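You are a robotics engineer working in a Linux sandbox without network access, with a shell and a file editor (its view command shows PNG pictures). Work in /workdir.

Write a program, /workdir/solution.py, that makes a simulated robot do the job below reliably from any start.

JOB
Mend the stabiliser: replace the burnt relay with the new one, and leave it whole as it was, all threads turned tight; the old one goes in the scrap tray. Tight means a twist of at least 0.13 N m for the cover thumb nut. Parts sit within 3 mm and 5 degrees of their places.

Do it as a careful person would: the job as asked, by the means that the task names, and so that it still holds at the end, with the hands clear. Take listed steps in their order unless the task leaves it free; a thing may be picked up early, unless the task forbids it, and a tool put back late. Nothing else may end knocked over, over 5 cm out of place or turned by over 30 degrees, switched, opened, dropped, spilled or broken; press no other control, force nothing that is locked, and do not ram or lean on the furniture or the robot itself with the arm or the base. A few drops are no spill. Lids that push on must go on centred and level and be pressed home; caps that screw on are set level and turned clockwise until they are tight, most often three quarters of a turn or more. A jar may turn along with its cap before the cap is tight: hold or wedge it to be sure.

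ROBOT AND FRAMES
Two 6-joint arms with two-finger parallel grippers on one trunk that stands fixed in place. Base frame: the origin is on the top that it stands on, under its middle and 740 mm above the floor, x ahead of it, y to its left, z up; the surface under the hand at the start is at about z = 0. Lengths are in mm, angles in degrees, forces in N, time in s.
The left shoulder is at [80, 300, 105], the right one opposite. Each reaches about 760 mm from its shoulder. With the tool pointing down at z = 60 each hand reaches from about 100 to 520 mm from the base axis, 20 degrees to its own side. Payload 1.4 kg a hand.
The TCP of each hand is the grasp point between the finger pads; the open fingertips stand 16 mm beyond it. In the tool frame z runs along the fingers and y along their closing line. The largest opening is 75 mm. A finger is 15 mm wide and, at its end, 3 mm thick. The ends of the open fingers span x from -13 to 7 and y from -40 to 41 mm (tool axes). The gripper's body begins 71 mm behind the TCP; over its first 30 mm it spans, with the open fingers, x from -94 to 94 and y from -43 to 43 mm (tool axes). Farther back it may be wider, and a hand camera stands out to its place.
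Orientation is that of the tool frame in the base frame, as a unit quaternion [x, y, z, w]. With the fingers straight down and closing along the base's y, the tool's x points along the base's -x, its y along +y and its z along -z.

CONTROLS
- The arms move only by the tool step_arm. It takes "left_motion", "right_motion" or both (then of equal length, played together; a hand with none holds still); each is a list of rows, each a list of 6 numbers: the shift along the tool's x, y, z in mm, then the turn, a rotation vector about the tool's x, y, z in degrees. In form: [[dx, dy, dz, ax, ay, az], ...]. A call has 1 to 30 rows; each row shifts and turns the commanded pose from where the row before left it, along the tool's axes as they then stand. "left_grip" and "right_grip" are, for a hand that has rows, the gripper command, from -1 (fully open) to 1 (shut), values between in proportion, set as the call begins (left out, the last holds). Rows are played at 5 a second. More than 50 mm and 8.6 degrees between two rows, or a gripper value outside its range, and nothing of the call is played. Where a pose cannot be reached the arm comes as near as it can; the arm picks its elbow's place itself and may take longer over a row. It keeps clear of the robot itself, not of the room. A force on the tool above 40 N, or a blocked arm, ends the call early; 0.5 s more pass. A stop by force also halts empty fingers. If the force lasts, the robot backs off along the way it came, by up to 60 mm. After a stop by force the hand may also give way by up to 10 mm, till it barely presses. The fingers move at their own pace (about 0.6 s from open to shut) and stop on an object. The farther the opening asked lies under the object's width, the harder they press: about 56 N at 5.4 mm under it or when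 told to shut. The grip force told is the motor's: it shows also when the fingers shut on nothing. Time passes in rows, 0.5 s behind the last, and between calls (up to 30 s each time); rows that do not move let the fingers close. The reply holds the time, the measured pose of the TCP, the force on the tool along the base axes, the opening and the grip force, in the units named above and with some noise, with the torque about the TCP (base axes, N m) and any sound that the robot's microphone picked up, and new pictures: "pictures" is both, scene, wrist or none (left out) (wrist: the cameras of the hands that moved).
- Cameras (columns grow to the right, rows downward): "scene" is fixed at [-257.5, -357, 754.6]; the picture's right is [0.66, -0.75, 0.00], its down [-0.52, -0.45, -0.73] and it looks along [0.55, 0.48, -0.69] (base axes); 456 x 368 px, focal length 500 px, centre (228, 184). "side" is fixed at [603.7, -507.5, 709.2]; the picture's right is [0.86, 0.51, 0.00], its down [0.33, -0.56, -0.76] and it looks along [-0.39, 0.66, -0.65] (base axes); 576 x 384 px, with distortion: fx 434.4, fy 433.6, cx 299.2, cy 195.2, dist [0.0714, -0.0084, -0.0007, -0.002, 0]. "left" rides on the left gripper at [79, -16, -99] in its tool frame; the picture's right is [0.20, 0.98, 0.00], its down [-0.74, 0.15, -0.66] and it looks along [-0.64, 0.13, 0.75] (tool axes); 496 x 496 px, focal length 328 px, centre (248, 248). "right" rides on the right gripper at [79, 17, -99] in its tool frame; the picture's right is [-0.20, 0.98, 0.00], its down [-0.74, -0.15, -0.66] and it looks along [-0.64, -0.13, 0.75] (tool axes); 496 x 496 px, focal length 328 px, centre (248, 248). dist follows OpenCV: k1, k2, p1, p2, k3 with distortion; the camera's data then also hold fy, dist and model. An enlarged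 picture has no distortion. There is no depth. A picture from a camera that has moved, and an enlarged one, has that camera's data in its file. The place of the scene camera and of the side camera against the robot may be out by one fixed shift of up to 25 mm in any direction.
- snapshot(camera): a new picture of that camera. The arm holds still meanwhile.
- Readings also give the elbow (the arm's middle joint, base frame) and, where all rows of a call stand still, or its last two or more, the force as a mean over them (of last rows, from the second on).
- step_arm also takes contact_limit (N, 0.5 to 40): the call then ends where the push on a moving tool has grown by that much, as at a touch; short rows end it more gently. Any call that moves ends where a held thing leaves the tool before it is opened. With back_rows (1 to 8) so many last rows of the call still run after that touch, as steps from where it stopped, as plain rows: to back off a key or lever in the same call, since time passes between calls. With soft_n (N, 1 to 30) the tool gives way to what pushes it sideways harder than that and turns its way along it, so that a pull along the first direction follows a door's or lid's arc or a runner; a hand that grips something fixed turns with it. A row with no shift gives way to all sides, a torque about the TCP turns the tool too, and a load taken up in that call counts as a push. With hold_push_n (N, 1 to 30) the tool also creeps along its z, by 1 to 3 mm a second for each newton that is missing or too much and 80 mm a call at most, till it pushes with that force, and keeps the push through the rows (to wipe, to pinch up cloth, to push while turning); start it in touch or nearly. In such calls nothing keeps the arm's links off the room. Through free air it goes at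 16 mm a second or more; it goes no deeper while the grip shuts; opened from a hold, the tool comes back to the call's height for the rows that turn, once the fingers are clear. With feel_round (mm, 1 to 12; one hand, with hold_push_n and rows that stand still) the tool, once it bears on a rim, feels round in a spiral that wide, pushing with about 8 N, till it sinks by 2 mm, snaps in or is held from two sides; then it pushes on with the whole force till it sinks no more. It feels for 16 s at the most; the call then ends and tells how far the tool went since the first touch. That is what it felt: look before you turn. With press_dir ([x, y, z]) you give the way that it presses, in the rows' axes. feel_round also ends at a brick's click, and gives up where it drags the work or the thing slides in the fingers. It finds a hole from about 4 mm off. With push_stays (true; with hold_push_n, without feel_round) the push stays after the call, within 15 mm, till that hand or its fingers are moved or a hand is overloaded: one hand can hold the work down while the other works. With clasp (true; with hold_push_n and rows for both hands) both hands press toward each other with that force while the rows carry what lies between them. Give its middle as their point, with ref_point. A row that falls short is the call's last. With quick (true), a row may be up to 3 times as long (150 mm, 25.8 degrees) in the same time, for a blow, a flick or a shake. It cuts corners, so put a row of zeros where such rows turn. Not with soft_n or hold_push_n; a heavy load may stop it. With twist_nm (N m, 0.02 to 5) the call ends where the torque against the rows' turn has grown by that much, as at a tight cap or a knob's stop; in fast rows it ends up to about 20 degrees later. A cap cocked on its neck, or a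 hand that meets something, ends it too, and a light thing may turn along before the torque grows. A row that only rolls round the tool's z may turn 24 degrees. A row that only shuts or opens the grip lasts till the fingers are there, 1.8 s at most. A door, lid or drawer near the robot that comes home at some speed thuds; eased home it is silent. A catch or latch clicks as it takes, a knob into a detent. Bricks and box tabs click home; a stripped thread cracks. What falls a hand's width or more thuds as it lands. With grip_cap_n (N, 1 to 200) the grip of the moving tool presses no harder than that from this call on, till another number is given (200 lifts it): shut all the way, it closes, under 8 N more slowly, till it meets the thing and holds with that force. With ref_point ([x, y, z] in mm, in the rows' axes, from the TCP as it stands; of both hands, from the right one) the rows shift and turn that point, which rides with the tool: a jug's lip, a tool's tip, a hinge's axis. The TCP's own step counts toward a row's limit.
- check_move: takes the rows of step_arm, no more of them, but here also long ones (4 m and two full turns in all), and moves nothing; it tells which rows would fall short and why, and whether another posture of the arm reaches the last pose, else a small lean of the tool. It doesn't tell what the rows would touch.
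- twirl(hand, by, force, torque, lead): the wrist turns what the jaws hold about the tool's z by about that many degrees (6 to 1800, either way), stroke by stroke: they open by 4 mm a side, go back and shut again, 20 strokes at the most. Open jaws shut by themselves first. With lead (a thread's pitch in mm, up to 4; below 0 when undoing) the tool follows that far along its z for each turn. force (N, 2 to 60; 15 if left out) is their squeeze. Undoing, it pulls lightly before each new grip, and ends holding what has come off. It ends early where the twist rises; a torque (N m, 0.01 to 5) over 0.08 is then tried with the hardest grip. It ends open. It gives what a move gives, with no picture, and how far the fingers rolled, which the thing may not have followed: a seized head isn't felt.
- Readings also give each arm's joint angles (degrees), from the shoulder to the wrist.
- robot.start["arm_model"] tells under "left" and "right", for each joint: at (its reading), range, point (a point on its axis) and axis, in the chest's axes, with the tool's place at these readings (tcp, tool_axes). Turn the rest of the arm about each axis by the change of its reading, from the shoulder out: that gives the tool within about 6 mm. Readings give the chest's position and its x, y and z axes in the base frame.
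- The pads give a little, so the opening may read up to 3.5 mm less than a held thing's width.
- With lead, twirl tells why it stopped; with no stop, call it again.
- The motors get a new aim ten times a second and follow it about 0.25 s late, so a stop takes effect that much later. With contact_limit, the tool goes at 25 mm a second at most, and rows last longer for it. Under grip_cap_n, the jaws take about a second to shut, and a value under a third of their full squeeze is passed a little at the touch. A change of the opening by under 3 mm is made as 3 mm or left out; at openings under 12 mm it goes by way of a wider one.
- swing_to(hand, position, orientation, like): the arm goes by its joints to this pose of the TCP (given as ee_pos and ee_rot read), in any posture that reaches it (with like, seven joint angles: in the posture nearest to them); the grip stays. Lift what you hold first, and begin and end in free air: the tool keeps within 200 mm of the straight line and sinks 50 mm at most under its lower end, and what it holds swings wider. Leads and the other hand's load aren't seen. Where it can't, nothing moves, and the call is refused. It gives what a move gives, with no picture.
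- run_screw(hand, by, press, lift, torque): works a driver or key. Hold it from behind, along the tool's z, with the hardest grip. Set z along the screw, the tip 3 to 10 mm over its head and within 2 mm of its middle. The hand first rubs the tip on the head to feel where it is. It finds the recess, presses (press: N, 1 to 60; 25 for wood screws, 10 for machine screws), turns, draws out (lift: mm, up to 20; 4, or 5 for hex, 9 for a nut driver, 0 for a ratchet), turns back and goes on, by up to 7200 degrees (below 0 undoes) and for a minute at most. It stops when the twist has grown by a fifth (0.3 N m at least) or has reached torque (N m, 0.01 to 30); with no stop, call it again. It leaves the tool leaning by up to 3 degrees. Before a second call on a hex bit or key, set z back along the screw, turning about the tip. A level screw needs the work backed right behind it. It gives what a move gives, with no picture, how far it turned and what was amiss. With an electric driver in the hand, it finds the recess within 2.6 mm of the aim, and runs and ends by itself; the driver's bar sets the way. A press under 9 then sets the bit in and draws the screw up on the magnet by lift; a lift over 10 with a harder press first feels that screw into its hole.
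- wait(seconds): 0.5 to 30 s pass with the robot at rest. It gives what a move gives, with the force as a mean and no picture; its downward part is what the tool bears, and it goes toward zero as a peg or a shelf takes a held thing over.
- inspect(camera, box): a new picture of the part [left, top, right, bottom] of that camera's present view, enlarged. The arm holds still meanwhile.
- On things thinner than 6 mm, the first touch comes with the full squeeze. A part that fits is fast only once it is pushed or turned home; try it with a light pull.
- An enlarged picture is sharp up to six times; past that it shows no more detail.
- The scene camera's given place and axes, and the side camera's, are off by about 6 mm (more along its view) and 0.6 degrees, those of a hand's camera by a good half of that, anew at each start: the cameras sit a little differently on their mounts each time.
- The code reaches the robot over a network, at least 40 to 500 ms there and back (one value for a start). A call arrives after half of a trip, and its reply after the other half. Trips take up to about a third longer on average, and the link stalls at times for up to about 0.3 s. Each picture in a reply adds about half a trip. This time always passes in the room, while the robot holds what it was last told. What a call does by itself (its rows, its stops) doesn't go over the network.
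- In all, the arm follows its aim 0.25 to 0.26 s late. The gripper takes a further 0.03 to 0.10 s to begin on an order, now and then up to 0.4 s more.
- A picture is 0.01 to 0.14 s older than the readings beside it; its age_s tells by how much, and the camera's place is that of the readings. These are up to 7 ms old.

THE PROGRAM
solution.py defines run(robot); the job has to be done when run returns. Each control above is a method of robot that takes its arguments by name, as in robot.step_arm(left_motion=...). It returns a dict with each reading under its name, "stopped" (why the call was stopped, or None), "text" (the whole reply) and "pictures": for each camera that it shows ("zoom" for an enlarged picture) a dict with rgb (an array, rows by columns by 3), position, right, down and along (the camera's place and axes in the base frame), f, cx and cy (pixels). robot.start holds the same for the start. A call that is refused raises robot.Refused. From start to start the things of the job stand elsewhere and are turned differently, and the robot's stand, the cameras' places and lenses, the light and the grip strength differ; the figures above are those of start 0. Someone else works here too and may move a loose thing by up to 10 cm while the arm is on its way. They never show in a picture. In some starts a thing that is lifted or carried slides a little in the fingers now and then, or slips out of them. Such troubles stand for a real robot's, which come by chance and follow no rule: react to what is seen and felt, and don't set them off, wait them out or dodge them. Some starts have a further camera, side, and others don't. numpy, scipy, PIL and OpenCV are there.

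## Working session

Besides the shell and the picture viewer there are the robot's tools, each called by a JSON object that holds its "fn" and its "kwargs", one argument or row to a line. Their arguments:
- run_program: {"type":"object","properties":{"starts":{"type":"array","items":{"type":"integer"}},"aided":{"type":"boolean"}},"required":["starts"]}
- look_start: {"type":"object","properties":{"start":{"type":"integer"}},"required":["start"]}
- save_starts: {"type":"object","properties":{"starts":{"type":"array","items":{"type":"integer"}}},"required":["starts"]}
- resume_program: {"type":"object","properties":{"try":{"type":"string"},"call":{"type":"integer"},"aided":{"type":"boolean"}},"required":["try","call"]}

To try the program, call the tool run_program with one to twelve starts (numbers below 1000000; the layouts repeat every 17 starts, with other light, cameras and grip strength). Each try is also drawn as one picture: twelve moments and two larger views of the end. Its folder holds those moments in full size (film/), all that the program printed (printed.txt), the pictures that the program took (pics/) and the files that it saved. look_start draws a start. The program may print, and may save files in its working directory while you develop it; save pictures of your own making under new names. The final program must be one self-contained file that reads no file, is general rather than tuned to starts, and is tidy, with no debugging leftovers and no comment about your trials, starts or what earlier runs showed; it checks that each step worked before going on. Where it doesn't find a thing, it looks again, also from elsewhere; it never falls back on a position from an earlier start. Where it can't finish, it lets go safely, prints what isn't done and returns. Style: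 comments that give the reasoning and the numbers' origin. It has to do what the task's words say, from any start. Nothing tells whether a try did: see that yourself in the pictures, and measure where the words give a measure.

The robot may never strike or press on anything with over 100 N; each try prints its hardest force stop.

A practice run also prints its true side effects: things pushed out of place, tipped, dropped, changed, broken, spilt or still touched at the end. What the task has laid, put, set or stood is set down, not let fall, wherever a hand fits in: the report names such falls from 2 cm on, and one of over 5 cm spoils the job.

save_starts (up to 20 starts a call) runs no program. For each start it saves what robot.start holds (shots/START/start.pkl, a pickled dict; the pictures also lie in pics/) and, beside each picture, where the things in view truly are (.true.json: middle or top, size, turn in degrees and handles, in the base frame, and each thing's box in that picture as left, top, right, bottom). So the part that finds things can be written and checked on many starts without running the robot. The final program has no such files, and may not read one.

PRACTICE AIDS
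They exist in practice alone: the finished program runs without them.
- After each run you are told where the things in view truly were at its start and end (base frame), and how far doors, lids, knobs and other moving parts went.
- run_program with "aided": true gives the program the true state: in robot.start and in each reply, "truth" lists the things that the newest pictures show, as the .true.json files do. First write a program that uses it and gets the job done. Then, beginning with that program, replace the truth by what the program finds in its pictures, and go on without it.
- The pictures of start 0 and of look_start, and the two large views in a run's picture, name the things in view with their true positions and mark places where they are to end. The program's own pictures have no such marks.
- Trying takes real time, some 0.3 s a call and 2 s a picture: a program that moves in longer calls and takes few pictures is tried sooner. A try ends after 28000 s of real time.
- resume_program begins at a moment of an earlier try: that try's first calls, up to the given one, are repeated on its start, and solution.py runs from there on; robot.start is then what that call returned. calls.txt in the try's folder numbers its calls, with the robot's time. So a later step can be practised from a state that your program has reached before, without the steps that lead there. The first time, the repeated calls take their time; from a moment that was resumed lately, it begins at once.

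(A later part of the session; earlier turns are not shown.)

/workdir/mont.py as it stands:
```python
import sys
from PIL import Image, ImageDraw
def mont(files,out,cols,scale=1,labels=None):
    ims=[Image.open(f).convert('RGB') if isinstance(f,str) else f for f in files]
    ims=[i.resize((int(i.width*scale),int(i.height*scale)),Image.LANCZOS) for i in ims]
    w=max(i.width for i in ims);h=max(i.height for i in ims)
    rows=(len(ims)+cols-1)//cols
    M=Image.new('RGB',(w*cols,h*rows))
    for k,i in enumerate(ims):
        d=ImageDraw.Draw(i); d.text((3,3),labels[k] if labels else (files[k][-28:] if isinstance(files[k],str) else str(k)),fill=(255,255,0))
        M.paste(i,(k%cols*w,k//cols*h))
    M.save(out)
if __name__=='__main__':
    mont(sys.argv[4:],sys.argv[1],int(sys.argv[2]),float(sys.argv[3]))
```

```bash
cd /workdir && grep -n "^== \|Trouble\|  pull \|  move\|key\|tight\|found\|leaflet\|  S " runs/032_start2/printed.txt | cut -c1-170; echo; grep -A32 "^== 6" runs/032_start6/printed.txt | cut -c1-190; grep "key\|found\|leaflet\|  S " runs/032_start[16]/printed.txt | cut -c1-190; python3 dev.py 032_start1 88 89 140 191
```

```text
1:== 0 survey the table call 0 t 0 real 0
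5:  found cover 8.2 [264.1 -84.4  83.8] 0 truth ([253.0, -90.0, 99.0], -90.0, 0)
6:  leaflet [ 450.2 -126. ] -102 truth ([493.0, -136.0, 133.0], -109.0, 0)
7:  S [254.4 -89.6   0.    0.    0.    0.1] ([253.0, -90.0, 67.0], -90.0, 0) [ 0.7 -0.4 -0.1  3.5  1.7 -4.5 -0.2  0.7  1.3 -0.2  0.2] [-0.1  0.3  0.1  2.5 -0.  -2.8  0.2 
11:  leaflet [ 426.9 -114.4] -108 truth ([493.0, -136.0, 133.0], -109.0, 0)
12:== 1 find the parts call 72 t 98.2 real 74
14:  found holder 98.2 [227.2 112.8  10. ] 0 truth ([223.0, 110.0, 10.0], -90.0, 0)
16:  found tray 98.2 [ 239.5 -320.5    2. ] 0 truth ([238.0, -320.0, 13.0], -90.0, 0)
18:  found new relay 98.2 [  31.1 -100.1   17.5] -1 truth ([22.0, -100.0, 18.0], -1.0, 90)
19:== 2 undo the first nut call 78 t 98.2 real 80
37:== 3 undo the second nut call 145 t 211.7 real 226
55:== 4 take the cover off call 214 t 330.9 real 381
56:  move cover left b35 [  0.   0. 146.] None
65:== 5 look inside call 258 t 380.7 real 435
69:   [79] look_inside/read_key/study/confirm burnt relay 0.59 115 [ 1.7  1.  -0.2  0.1 -0.1  1.6]
70:   key 0.67   key -0.03   key -0.08   key 0.03 -> burnt relay 2 ([241.0, -136.0, 81.0], -90.0, 0)
71:== 6 pull the burnt relay call 268 t 391.4 real 445
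72:  pull right b20 [-0.  -1.7 33.7] [259.8 -69.4 119.6] 55.0
83:== 7 put it in the scrap tray call 327 t 472.1 real 564
92:== 8 plug the new relay in call 346 t 497.5 real 597
94:  move new relay left b60 [-0.  -4.3 31.5] [227.2 112.8  24. ]
106:   [97] plug/fetch/examine/read_key/study/confirm new relay 0.76 180 [-1.6 -0.1  0.1 -0.4 -0.5  0. ]
107:   key 0.73   key 0.20   key 0.25   key 0.27 -> new relay -104 ([226.0, 108.0, 40.0], 166.0, 0)
108:  move new relay right b0 [-0. -0. 34.] None
127:== 9 put the cover on call 443 t 609.0 real 730
128:  move cover left b35 [  0.   0. 146.] None
130:  move cover left b35 [  0.   0. 146.] None
143:== 10 tighten the first nut call 501 t 673.3 real 799
144:  move first nut right b0 [ 0.  0. 19.] None
183:  tight True 0.06 0.35 19.5 3
186:== 11 tighten the second nut call 670 t 881.7 real 1042
187:  move second nut right b0 [ 0.  0. 19.] None
210:  tight True 0.07 0.34 19.4 27
213:== 12 clear the hands call 763 t 1033.5 real 1204
214:== END call 768 t 1042.2 real 1208

== 6 pull the burnt relay call 266 t 478.4 real 518
  pull right b20 [-0.  -1.7 33.7] [261.6 -73.2 118.8] 58.0
   [80] pull/pick/confirm burnt relay 0.67 116 [-1.6  0.4 -0.5 -0.1  0.1 -0.1]
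   lower pull/pick (1.5, 6) [-0.  -0.1  0.2] [-0.5 -0.3  1. ] [3.2 1.9 1.1]
   [81] pull/pick/confirm burnt relay 0.82 118 [-0.3  0.3 -0.5 -0.   0.2  0.3]
   lean pull/_lean r [ 240.9 -136.3   99.8] [-1.5 -1.  -7.8] [ 0.9 -0.4 -0.2] 34.3 [np.float64(11.0)]
   lean pull/_lean r [ 240.9 -137.   100.5] [ -2.   -0.7 -14.5] [ 1.2 -0.3 -0.3] 34.3 [np.float64(14.9)]
   ! 545.5 stopped in row 4 (left hand): the arm was blocked (hand on something outside); the commanded pose is now the measured on  pull/bear/lean
   lean pull/_lean r [ 241.2 -136.4  100.1] [-1.7 -0.6 -5.1] [ 0.6 -0.7 -0.2] 34.3 [np.float64(11.0)]
   lean pull/_lean r [ 241.6 -136.8  100.2] [ -2.2   0.5 -12.4] [ 0.8 -0.8 -0.6] 34.3 [np.float64(14.0)]
   lean pull/_lean r [ 241.8 -137.3  100.4] [ -2.1   1.4 -14.3] [ 0.9 -0.6 -0.5] 34.3 [np.float64(13.2)]
   lean pull/_lean r [ 241.6 -137.4  100.7] [  1.2   1.5 -17.2] [ 1.2 -0.6  0.1] 34.3 [np.float64(16.1)]
   ! 584.4 stopped in row 4 (left hand): the arm was blocked (hand on something outside); the commanded pose is now the measured on  pull/bear/lean
   lean pull/_lean r [ 242.  -136.5  100.1] [-1.4 -0.7 -5.3] [ 1.1 -0.6 -0.3] 34.3 [np.float64(11.6)]
   lean pull/_lean r [ 242.1 -136.7  100.4] [ -2.   -0.5 -12.8] [ 1.  -0.4 -0.5] 34.3 [np.float64(13.5)]
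   lean pull/_lean r [ 241.9 -137.   100.7] [ -2.9  -0.2 -16.3] [ 1.3 -0.1 -0.5] 34.3 [np.float64(14.4)]
   ! 619.9 stopped in row 4 (left hand): the arm was blocked (hand on something outside); the commanded pose is now the measured on  pull/bear/lean
   lean pull/_lean r [ 242.7 -136.2  100.3] [-1.5  0.2 -5.5] [ 0.7 -0.4 -0.2] 34.3 [np.float64(11.7)]
   lean pull/_lean r [ 242.2 -136.7  100.6] [ -1.9   0.7 -12.4] [ 0.7 -0.4 -0.9] 34.3 [np.float64(14.1)]
   lean pull/_lean r [ 242.2 -137.   100.8] [ -2.8   1.9 -15. ] [ 1.1 -0.9 -0.2] 34.3 [np.float64(13.5)]
   ! 656.9 stopped in row 4 (left hand): the arm was blocked (hand on something outside); the commanded pose is now the measured on  pull/bear/lean
   lean pull/_lean r [ 243.  -136.5  100.3] [-1.3  0.3 -3.7] [ 0.5 -0.8 -0.3] 34.3 [np.float64(8.4)]
   lean pull/_lean r [ 242.4 -136.7  100.6] [ -1.9   0.5 -11.5] [ 1.1 -0.4 -0.4] 34.3 [np.float64(13.2)]
   lean pull/_lean r [ 242.3 -137.2  100.9] [ -2.9   0.4 -18. ] [ 1.6 -0.4 -0.8] 34.3 [np.float64(13.0)]
   ! 694.4 stopped in row 4 (left hand): the arm was blocked (hand on something outside); the commanded pose is now the measured on  pull/bear/lean
   lean pull/_lean r [ 243.1 -136.2  100.5] [-1.6  1.4 -3.6] [ 0.4 -0.3  0.2] 34.3 [np.float64(8.3)]
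   lean pull/_lean r [ 242.7 -136.4  100.8] [ -2.6   0.3 -11.5] [ 1.  -0.5 -0.2] 34.3 [np.float64(13.4)]
   ! 723.3 stopped in row 4 (left hand): the arm was blocked (hand on something outside); the commanded pose is now the measured on  pull/bear/lean
   lean pull/_lean r [ 242.9 -135.9  100.6] [-2.3 -0.9 -8.5] [ 1.  -0.6 -0.8] 34.3 [np.float64(11.2)]
   lean pull/_lean r [ 242.9 -136.7  101.1] [ -4.6  -1.1 -16. ] [ 4.  -4.7 -1.1] 34.3 [np.float64(14.0)]
   ! 758.9 stopped in row 4 (left hand): the arm was blocked (hand on something outside); the commanded pose is now the measured on  pull/bear/lean
   lean pull/_lean r [ 243.7 -136.3  101.1] [ 2.2  2.1 -2.9] [0.  0.3 0. ] 34.3 [np.float64(8.6)]
   lean pull/_lean r [ 243.4 -136.7  101.1] [ -0.4   1.3 -10.5] [ 0.7 -0.4 -0.2] 34.3 [np.float64(13.2)]
runs/032_start1/printed.txt:  found cover 8.4 [206.9  54.5  83.8] 0 truth ([203.0, 60.0, 99.0], -90.0, 0)
runs/032_start1/printed.txt:  leaflet [380.2 -42.1] -108 truth ([470.0, -48.0, 133.0], -104.0, 0)
runs/032_start1/printed.txt:  S [203.   60.8   0.    0.    0.   -0.1] ([203.0, 60.0, 67.0], -90.0, 0) [-0.7  0.1  1.1  2.7 -3.1  1.3  0.4 -0.5  1.   0.1 -0.6] [ 0.2 -0.2  0.3 -0.3  0.9  2.1 
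runs/032_start1/printed.txt:  leaflet [377.4 -25.7] -104 truth ([470.0, -48.0, 133.0], -104.0, 0)
runs/032_start1/printed.txt:  found holder 107.1 [175.6 263.9  10. ] 0 truth ([173.0, 260.0, 10.0], -90.0, 0)
runs/032_start1/printed.txt:  found tray 107.1 [ 189.1 -169.5    2. ] 0 truth ([188.0, -170.0, 13.0], -90.0, 0)
runs/032_start1/printed.txt:  found new relay 107.1 [  2.9 123.7  17.5] 48 truth ([7.0, 127.0, 18.0], -131.0, 90)
runs/032_start1/printed.txt:   [79] look_inside/read_key/study/confirm burnt relay 0.75 126 [ 0.2 -0.5 -0.3  0.1  0.1  0.3]
runs/032_start1/printed.txt:   key 0.74   key 0.02   key 0.02   key 0.03 -> burnt relay 0 ([191.0, 14.0, 81.0], -90.0, 0)
runs/032_start1/printed.txt:  found new relay 555.8 [  0.2 120.7  17.5] -131 truth ([7.0, 127.0, 18.0], -131.0, 90)
runs/032_start1/printed.txt:  found new relay 598.5 [  0.2 120.7  17.5] -131 truth ([7.0, 127.0, 18.0], -131.0, 90)
runs/032_start6/printed.txt:  found cover 11.8 [257.7 -85.7  83.8] 0 truth ([253.0, -90.0, 99.0], -90.0, 0)
runs/032_start6/printed.txt:  leaflet [576.2  42. ] -78 truth ([533.0, 7.0, 133.0], -85.0, 0)
runs/032_start6/printed.txt:  S [253.3 -88.6   0.    0.    0.   -0.1] ([253.0, -90.0, 67.0], -90.0, 0) [-0.7  0.   0.5 -1.6 -2.8 -0.3  0.5  1.1  1.3 -0.  -0.8] [ 0.3  0.4 -0.5 -1.6  1.7 -0.5
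runs/032_start6/printed.txt:  found holder 137.7 [223.6 111.5  10. ] 0 truth ([223.0, 110.0, 10.0], -90.0, 0)
runs/032_start6/printed.txt:  found tray 137.7 [ 238.1 -319.2    2. ] 0 truth ([238.0, -320.0, 13.0], -90.0, 0)
runs/032_start6/printed.txt:  found new relay 137.7 [40.9 86.2 17.5] 10 truth ([44.0, 100.0, 18.0], -78.0, 90)
runs/032_start6/printed.txt:   [79] look_inside/read_key/study/confirm burnt relay 0.66 125 [ 1.9 -0.3  0.7  0.1 -0.1 -0.1]
runs/032_start6/printed.txt:   key 0.74   key -0.01   key -0.01   key 0.04 -> burnt relay 0 ([241.0, -136.0, 81.0], -90.0, 0)
runs/032_start6/printed.txt:  found chassis 936.0 [250.9 -87.7  23. ] 0 truth ([253.0, -90.0, 67.0], -90.0, 0)
```

View /workdir/v/a.png

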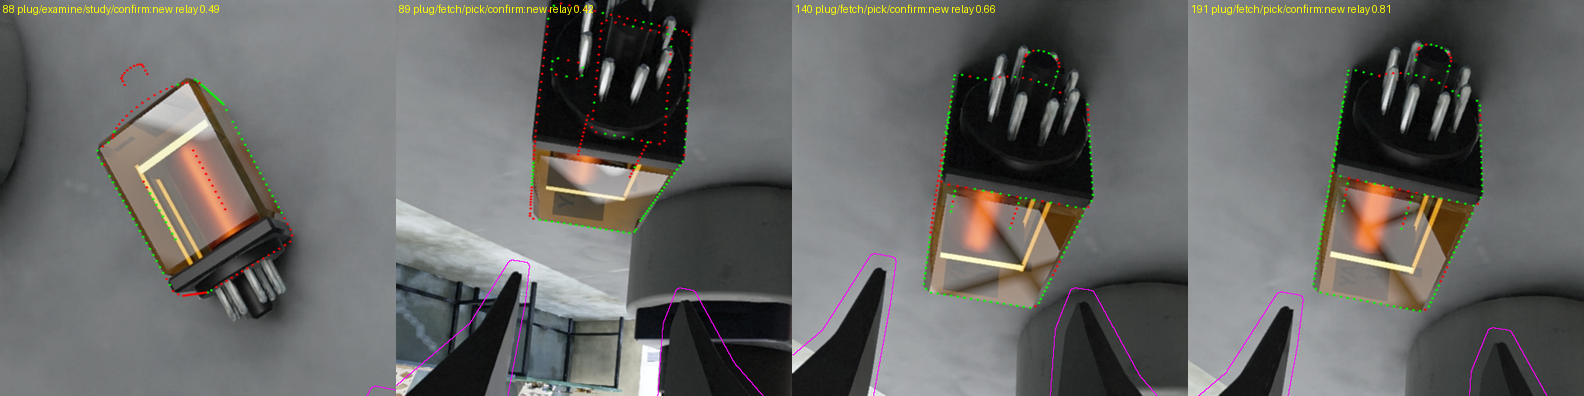

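View /workdir/runs/032_start6/film.png

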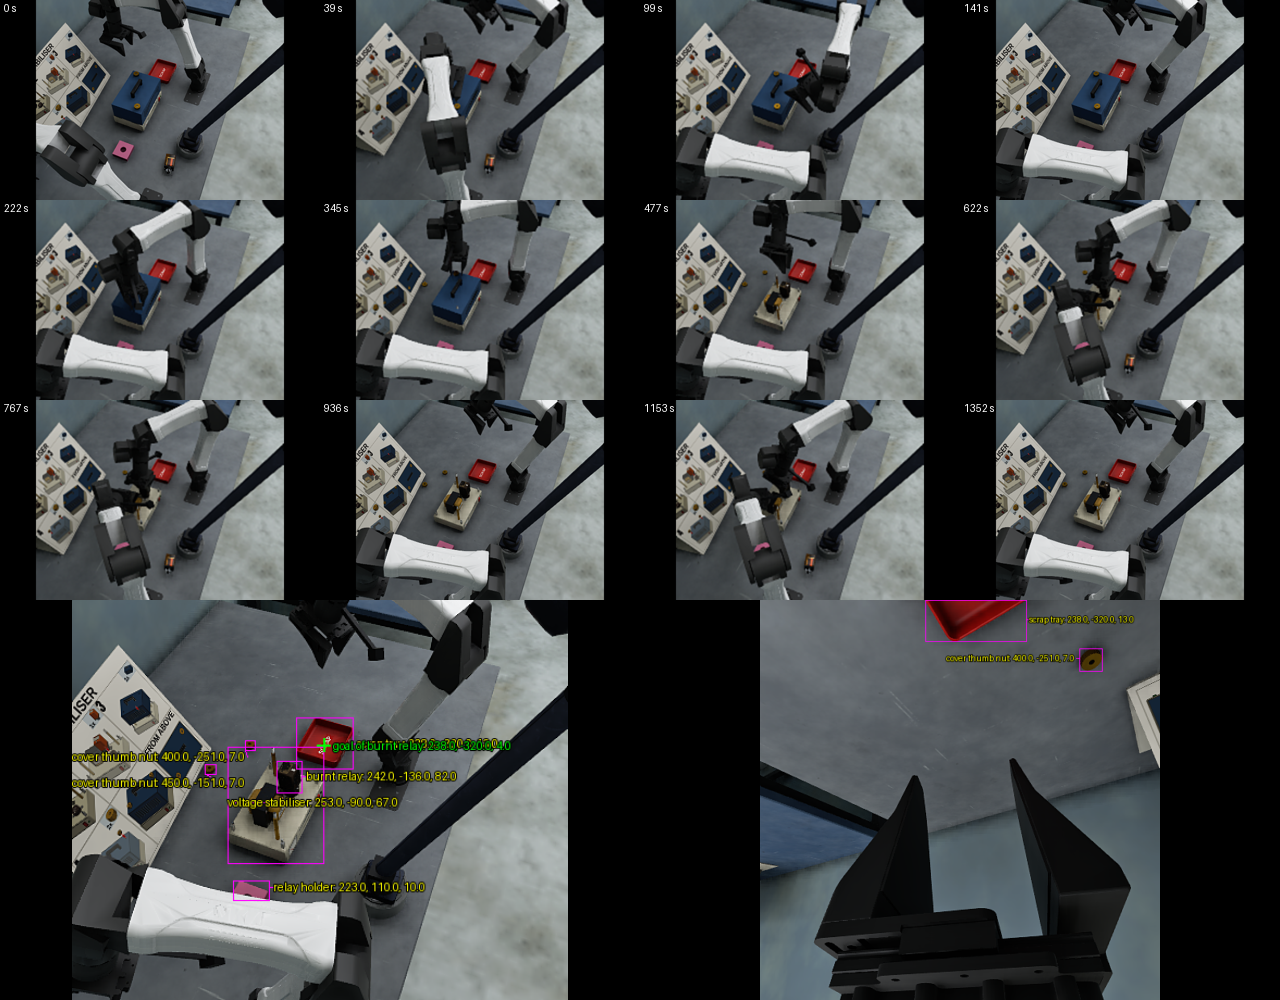

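```bash
cd /workdir && ls && wc -l src/*.py && cat mk.sh && cat src/a_geom.py src/b_vision.py
```

```text
__pycache__
dev.py
ed.py
kin.py
mk.sh
mont.py
off.py
old
pics
runs
shots
solution.py
src
start0
v
viz.py
x
    94 src/a_geom.py
   263 src/b_vision.py
   176 src/c_shapes.py
    69 src/d_chain.py
   101 src/e_room.py
   401 src/f_arm.py
   279 src/g_eyes.py
   213 src/h_hands.py
   313 src/k_job.py
    86 src/z_dbg.py
  1995 total
#!/bin/bash
# mk.sh 'python settings' : debug build
cd /workdir; (cat src/[a-y]_*.py src/z_dbg.py; echo "$1") > solution.py; python3 -m py_compile solution.py
import cv2
import numpy as np
from scipy import ndimage
from scipy.optimize import least_squares
from scipy.spatial.transform import Rotation

# ---------------------------------------------------------------- geometry
# Poses are 4 x 4 matrices, lengths are in mm and angles in degrees. Most of these helpers also
# take whole arrays, so that thousands of poses can be weighed at once.

EX, EY, EZ = np.eye(3)
norm, inv = np.linalg.norm, np.linalg.inv


def unit(v):
    v = np.asarray(v, float)
    return v / (norm(v, axis=-1, keepdims=True) + 1e-12)


def vector(x=0.0, y=0.0, z=0.0):
    return np.stack(np.broadcast_arrays(x, y, z), -1).astype(float)


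def grid(*axes):
    """Every combination of the values, as one flat array for each axis."""
    return [a.ravel().astype(float) for a in np.meshgrid(*axes, indexing="ij")]


def turn(v):
    v = np.radians(np.asarray(v, float))
    return Rotation.from_rotvec(v.reshape(-1, 3)).as_matrix().reshape(v.shape + (3,))


def rotvec(R):
    R = np.asarray(R)[..., :3, :3]
    return np.degrees(Rotation.from_matrix(R.reshape(-1, 3, 3)).as_rotvec()).reshape(R.shape[:-1])


def pose(p=(0, 0, 0), R=np.eye(3)):
    p, R = np.asarray(p, float), np.asarray(R)[..., :3, :3]
    T = np.zeros(np.broadcast_shapes(p.shape[:-1], R.shape[:-2]) + (4, 4))
    T[..., :3, :3], T[..., :3, 3], T[..., 3, 3] = R, p, 1
    return T


def place(T):
    return T[..., :3, 3]


def shift(x=0.0, y=0.0, z=0.0):
    return pose(vector(x, y, z))


def spin(x=0.0, y=0.0, z=0.0):
    return pose(R=turn(vector(x, y, z)))


def screw(d):
    """The pose with the shift d[:3] and the rotation vector d[3:]."""
    d = np.asarray(d, float)
    return pose(d[..., :3], turn(d[..., 3:]))


def unscrew(T):
    return np.concatenate([place(T), rotvec(T)], -1)


def carry(T, X):
    X = np.asarray(X, float)
    return X @ np.swapaxes(T[..., :3, :3], -1, -2) + (T[..., None, :3, 3] if X.ndim > 1 else place(T))


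def heading(v):
    return np.degrees(np.arctan2(v[..., 1], v[..., 0]))


def bearing(angle):
    return vector(np.cos(np.radians(angle)), np.sin(np.radians(angle)))


def wrap(angle, period=360.0):
    return (angle + period / 2) % period - period / 2


def between(a, b):
    return np.degrees(np.arccos(np.clip((unit(a) * unit(b)).sum(-1), -1, 1)))


def corners(low, high, bevel=0.0):
    """The corners of a box; with bevel, those of a box whose edges are cut back by that much."""
    middle, half = np.add(high, low) / 2, np.subtract(high, low) / 2
    signs = vector(*grid(*[(-1, 1)] * 3))
    return np.vstack([middle + signs * (half - bevel * (1 - axis)) for axis in np.eye(3)[:3 if bevel else 1]])


# ------------------------------------------------------- pictures and edges

class View:
    """A picture with its pinhole camera; T takes camera axes to the base frame."""

    def __init__(self, picture):
        self.rgb = cv2.GaussianBlur(picture["rgb"].astype(np.float32), (0, 0), 0.6)
        self.h, self.w = self.rgb.shape[:2]
        self.f = picture["f"]
        # The given centre counts from the picture's corner, numpy from the first pixel's middle.
        self.c = np.array([picture["cx"], picture["cy"]]) - 0.5
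        if picture.get("dist") is not None:
            K = np.array([[self.f, 0, self.c[0]], [0, picture.get("fy", self.f), self.c[1]], [0, 0, 1]])
            square = K.copy()
            square[1, 1] = self.f
            self.rgb = cv2.undistort(self.rgb, K, np.array(picture["dist"], float), None, square)
        axes = np.array([picture["right"], picture["down"], picture["along"]], float).T
        self.T = pose(picture["position"], Rotation.from_matrix(axes).as_matrix())
        self.hidden = np.zeros((self.h, self.w), np.uint8)

    def pixel(self, Xc):
        return Xc[..., :2] / np.maximum(Xc[..., 2:], 1e-3) * self.f + self.c

    def project(self, X):
        return self.pixel(carry(inv(self.T), X))

    def ray(self, uv):
        d = (np.asarray(uv, float) - self.c) / self.f
        return np.concatenate([d, np.ones(d.shape[:-1] + (1,))], -1) @ self.T[:3, :3].T

    def on_level(self, uv, z):
        d = self.ray(uv)
        return self.T[:3, 3] + d * ((z - self.T[2, 3]) / np.minimum(d[..., 2:], -1e-6))

    def shows(self, uv, margin=2):
        u, v = uv[..., 0], uv[..., 1]
        ok = (u > margin) & (v > margin) & (u < self.w - 1 - margin) & (v < self.h - 1 - margin)
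        return ok & (self.hidden[np.clip(v, 0, self.h - 1).astype(int), np.clip(u, 0, self.w - 1).astype(int)] == 0)

    def hide(self, X):
        """Marks what lies within the outline of the points X, or within a third of a degree of it."""
        outline = cv2.convexHull(np.int32(np.clip(self.project(X), -5000, 5000)))
        cv2.fillConvexPoly(self.hidden, outline, 1)
        cv2.polylines(self.hidden, [outline], True, 1, 2 * int(self.f / 164) + 1)

    def colour(self, uv):
        uv = np.asarray(uv, np.float32)
        flat = uv.reshape(-1, uv.shape[-2], 2) if uv.ndim > 2 else uv.reshape(-1, 1, 2)
        out = cv2.remap(self.rgb, flat[..., 0], flat[..., 1], cv2.INTER_LINEAR, borderMode=cv2.BORDER_REPLICATE)
        return out.reshape(uv.shape[:-1] + (3,))


# What an edge's inner side has more of than its outer side, as weights on the logarithms of red,
# green and blue. Ratios of colours don't change with the light's strength or the camera's cast.
ANY = (0.0, 0.0, 0.0)
BLUE = (-0.9, 0.0, 0.9)
YELLOW = (0.7, 0.2, -0.9)
RED = (1.2, -1.2, 0.0)
DARK = (-0.4, -0.4, -0.4)
LIGHT = (0.4, 0.4, 0.4)
WHITE = (-0.3, 0.0, 1.0)


def edge(points, tangents, inward, cue=ANY, weight=1.0):
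    """Edge samples as rows: place, direction, a way to the inner side, colour cue, weight."""
    n = len(points)
    columns = [points, unit(tangents), unit(inward), cue]
    return np.c_[tuple(np.broadcast_to(c, (n, 3)) for c in columns) + (np.full(n, weight),)]


def line(a, b, inward=EZ, cue=ANY, weight=1.0, step=4.0):
    a, b = np.asarray(a, float), np.asarray(b, float)
    n = max(2, int(norm(b - a) / step))
    return edge(a + np.outer((np.arange(n) + 0.5) / n, b - a), b - a, inward, cue, weight)


def frame(low, high, z, cue, step):
    """A level rectangle."""
    points = vector(*np.array([low, (high[0], low[1]), high, (low[0], high[1])]).T, z)
    return np.vstack([line(a, b, np.cross(EZ, b - a), cue, 1, step) for a, b in zip(points, np.roll(points, -1, 0))])


def ring(centre, radius, cue=ANY, weight=1.0, n=24):
    """A level circle."""
    out = bearing(np.arange(n) * 360 / n)
    return edge(centre + radius * out, np.cross(EZ, out), -out, cue, weight)


def rod(eye, centre, radius, low, high, cue=ANY, weight=1.0, step=3.0):
    """The two outlines of an upright cylinder."""
    gap = np.r_[eye[:2] - centre[:2], 0]
    angle = np.degrees(np.arccos(min(1.0, radius / max(norm(gap), 1e-6))))
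    sides = [bearing(heading(gap) + s * angle) for s in (-1, 1)]
    foot = np.r_[centre[:2], 0]
    return np.vstack([line(foot + radius * s + low * EZ, foot + radius * s + high * EZ, -s, cue, weight, step)
                      for s in sides])


def block(eye, low, high, cue=ANY, weight=1.0, crease=0.5, step=4.0, skip=()):
    """The edges of a box that show from eye: outlines with the cue, creases with none.
    skip names faces, as (axis, 0 or 1), whose edges are left out."""
    corner = np.array([low, high], float)
    faces = [(a, s) for a in range(3) for s in (0, 1)]
    seen = {(a, s): (eye[a] - corner[s, a]) * (2 * s - 1) > 0 for a, s in faces}
    rows = [np.zeros((0, 13))]
    for f in faces:
        for g in faces:
            if f[0] < g[0] and (seen[f] or seen[g]) and f not in skip and g not in skip:
                ends = corner.copy()
                ends[:, f[0]], ends[:, g[0]] = corner[f[1], f[0]], corner[g[1], g[0]]
                inward = np.eye(3)[f[0]] * (1 - 2 * f[1]) + np.eye(3)[g[0]] * (1 - 2 * g[1])
                if seen[f] != seen[g]:
                    rows.append(line(*ends, inward, cue, weight, step))
                elif crease:
                    rows.append(line(*ends, inward, ANY, weight * crease, step))
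    return np.vstack(rows)


def drum(centre, radius, low, high):
    """Points around both ends of an upright cylinder."""
    angle, z = grid(np.arange(0, 360, 10), (low, high))
    return centre + radius * bearing(angle) + vector(z=z)


def outline(eye, points, cue=ANY, weight=1.0, step=4.0):
    """The outline, as seen from eye, of the convex body that has these corners."""
    middle = points.mean(0)
    flat = (points - eye) @ np.linalg.svd((middle - eye)[None])[2].T
    loop = points[cv2.convexHull(np.float32(1000 * flat[:, 1:] / flat[:, :1]), returnPoints=False).ravel()]
    sides = np.roll(loop, -1, 0) - loop
    run = np.r_[0, np.cumsum(norm(sides, axis=1))]
    at = np.arange(step / 2, run[-1], step)
    k = np.searchsorted(run, at) - 1
    samples = loop[k] + unit(sides[k]) * (at - run[k])[:, None]
    return edge(samples, sides[k], middle - samples, cue, weight)


def blocked(points, eye, boxes):
    """Which of the points have one of the boxes (low, high) in their line of sight."""
    d = eye - points[:, None]
    d = np.where(abs(d) < 1e-9, 1e-9, d)
    low, high = np.array(boxes, float).transpose(1, 0, 2)
    a, b = (low + 0.2 - points[:, None]) / d, (high - 0.2 - points[:, None]) / d
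    enter, leave = np.minimum(a, b).max(2), np.maximum(a, b).min(2)
    return ((enter < leave) & (leave > 0) & (enter < 1)).any(1)


def unhidden(edges, eye, *boxes):
    return edges[~blocked(edges[:, :3], eye, boxes)]


def apart(edges, eye, *boxes):
    """The samples that have none of the boxes before them or behind them."""
    edges = unhidden(edges, eye, *boxes)
    return unhidden(edges, 2 * edges[:, None, :3] - eye, *boxes)


def edge_profiles(view, T, edges, reach):
    """For an object at T in camera axes: how much each sample's surroundings look like its edge,
    up to reach pixels to either side, and how the sample moves with a screw of the object."""
    X = carry(T, edges[:, :3])
    uv = view.pixel(X)
    along = view.pixel(X + 0.01 * edges[:, 3:6] @ T[:3, :3].T) - uv
    keep = (X[:, 2] > 20) & view.shows(uv) & (norm(along, axis=1) * X[:, 2] > 0.002 * view.f)
    edges, X, uv, along = edges[keep], X[keep], uv[keep], unit(along[keep])
    if not len(edges):
        return None
    normal = along[:, ::-1] * [1, -1]
    inward = view.pixel(X + 0.01 * edges[:, 6:9] @ T[:3, :3].T) - uv
    normal *= np.where((normal * inward).sum(1) < 0, -1, 1)[:, None]
    at = uv[:, None] + np.arange(-reach - 1, reach + 2)[None, :, None] * normal[:, None]
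    strip = sum(view.colour(at + k * along[:, None]) for k in (-1.5, 0, 1.5)) / 3
    slope = (strip[:, 2:] - strip[:, :-2]) / 2
    # Adding 12 grey levels keeps the grain of dark parts from counting as contrast.
    contrast = slope / (ndimage.uniform_filter1d(strip, 7, axis=1)[:, 1:-1] + 12)
    cue = edges[:, None, 9:12]
    score = np.where(cue.any(2), (contrast * cue).sum(2), np.sqrt((contrast ** 2).mean(2)))
    score = np.maximum(score, 0) * view.shows(at[:, 1:-1], 1)
    g = np.c_[normal, -(normal * X[:, :2]).sum(1) / X[:, 2]] * (view.f / X[:, 2:]) @ T[:3, :3]
    J = np.c_[g, np.cross(edges[:, :3], g) * np.pi / 180]
    return score, norm(slope, axis=2), J, edges[:, 12], uv, normal


def edge_offsets(score, steep, gate):
    """The best edge near each sample: its offset in pixels and how far it can be trusted."""
    n, width = score.shape
    rows, offsets = np.arange(n), np.arange(width) - width // 2
    strength = score / (score + 0.05)
    peak = np.zeros_like(score, bool)
    peak[:, 2:-2] = (score[:, 2:-2] >= score[:, 1:-3]) & (score[:, 2:-2] > score[:, 3:-1])
    merit = peak * strength * np.exp(-0.5 * (offsets / gate) ** 2)
    k = np.clip(merit.argmax(1), 2, width - 3)
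    trust = np.where((merit.max(1) > 0) & (score[rows, k] > 0.012), strength[rows, k], 0.0)
    # The place comes from the plain slope, which doesn't lean to the darker side as contrast does.
    k = k - 1 + np.stack([steep[rows, k + i] for i in (-1, 0, 1)], 1).argmax(1)
    a, b, c = (steep[rows, k + i] for i in (-1, 0, 1))
    return offsets[k] + np.clip(0.5 * (a - c) / np.minimum(a - 2 * b + c, -1e-6), -0.7, 0.7), trust


class Fit:
    """An object's pose T, the number of its edge samples that are in sight, the share of them that
    were found (quality), and the covariance of a screw applied in the object's own axes."""

    def __init__(self, T, count=0, quality=0.0, cov=None):
        self.T, self.count, self.quality, self.cov = T, count, quality, cov
        # A few samples may well lie on other things' edges by chance.
        self.merit = quality * min(1.0, count / 40) ** 0.5


def fit_edges(views, shape, T, spread, search=True):
    """Moves the pose T until the edges shape(eye) lie on edges in the views.
    spread holds the pose's uncertainty: six standard deviations, or their covariance."""
    spread = np.asarray(spread, float)
    cov = np.diag(spread ** 2) if spread.ndim == 1 else spread
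    root = np.linalg.cholesky(cov + 1e-8 * np.eye(6))
    start = T

    def gather(reach):
        parts = []
        for view in views:
            local = inv(view.T) @ T
            parts.append(edge_profiles(view, local, shape(inv(local)[:3, 3]), reach))
        parts = [p for p in parts if p is not None]
        return [np.concatenate(c) for c in zip(*parts)] if parts else None

    found = gather(6)
    if found is None:
        return Fit(T)
    if search:
        # The offsets are nearly linear in the screw, so thousands of poses can be scored by
        # looking up profiles taken once. The profiles get sharper as the swarm contracts.
        rng = np.random.default_rng(0)
        reach = int(np.clip(3 * np.median(norm(found[2] @ root, axis=1)) + 6, 8, 110))
        score, _, J, weight = gather(reach)[:4]
        strength, A, rows = score / (score + 0.05), J @ root, np.arange(len(J))[:, None]
        swarm = rng.normal(size=(3000, 6)) * 1.2
        for blur in np.geomspace(max(reach / 9, 1.5), 1.0, 9):
            ramp = np.exp(-0.5 * (np.arange(-int(3 * blur), int(3 * blur) + 1) / blur) ** 2)
            near = np.exp(ndimage.grey_dilation(np.log(strength + 1e-3), structure=np.log(ramp)[None]))
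            near[:, [0, -1]] = 0.15
            index = np.clip(np.rint(A @ swarm.T) + reach, 0, 2 * reach).astype(int)
            merit = weight @ near[rows, index] / weight.sum() - 0.003 * (swarm ** 2).sum(1)
            elite = swarm[np.argsort(-merit)[:40]]
            jitter = np.linalg.cholesky(inv(A.T @ A / len(A) / (0.55 * blur) ** 2 + 4 * np.eye(6)))
            swarm = np.vstack([elite, np.repeat(elite, 30, 0) + rng.normal(size=(1200, 6)) @ jitter.T])
        T = T @ screw(root @ elite[0])
    for gate in (4.0, 3.0, 2.0, 1.5, 1.5):
        found = gather(10)
        if found is None:
            return Fit(T)
        score, steep, J, weight = found[:4]
        offset, trust = edge_offsets(score, steep, gate)
        prior, step = inv(root @ root.T), np.zeros(6)
        for _ in range(5):
            # Neighbouring samples err alike, so each counts as if it were good to 1 pixel only.
            w = weight * trust / (1 + ((offset - J @ step) / (0.4 * gate)) ** 2) ** 2
            H = J.T @ (w[:, None] * J) + prior
            step = np.linalg.solve(H, J.T @ (w * offset) - prior @ unscrew(inv(start) @ T))
        T = T @ screw(step)
    good = (trust > 0) & (abs(offset - J @ step) < 1.2)
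    return Fit(T, len(good), weight[good].sum() / weight.sum(), inv(H))
```

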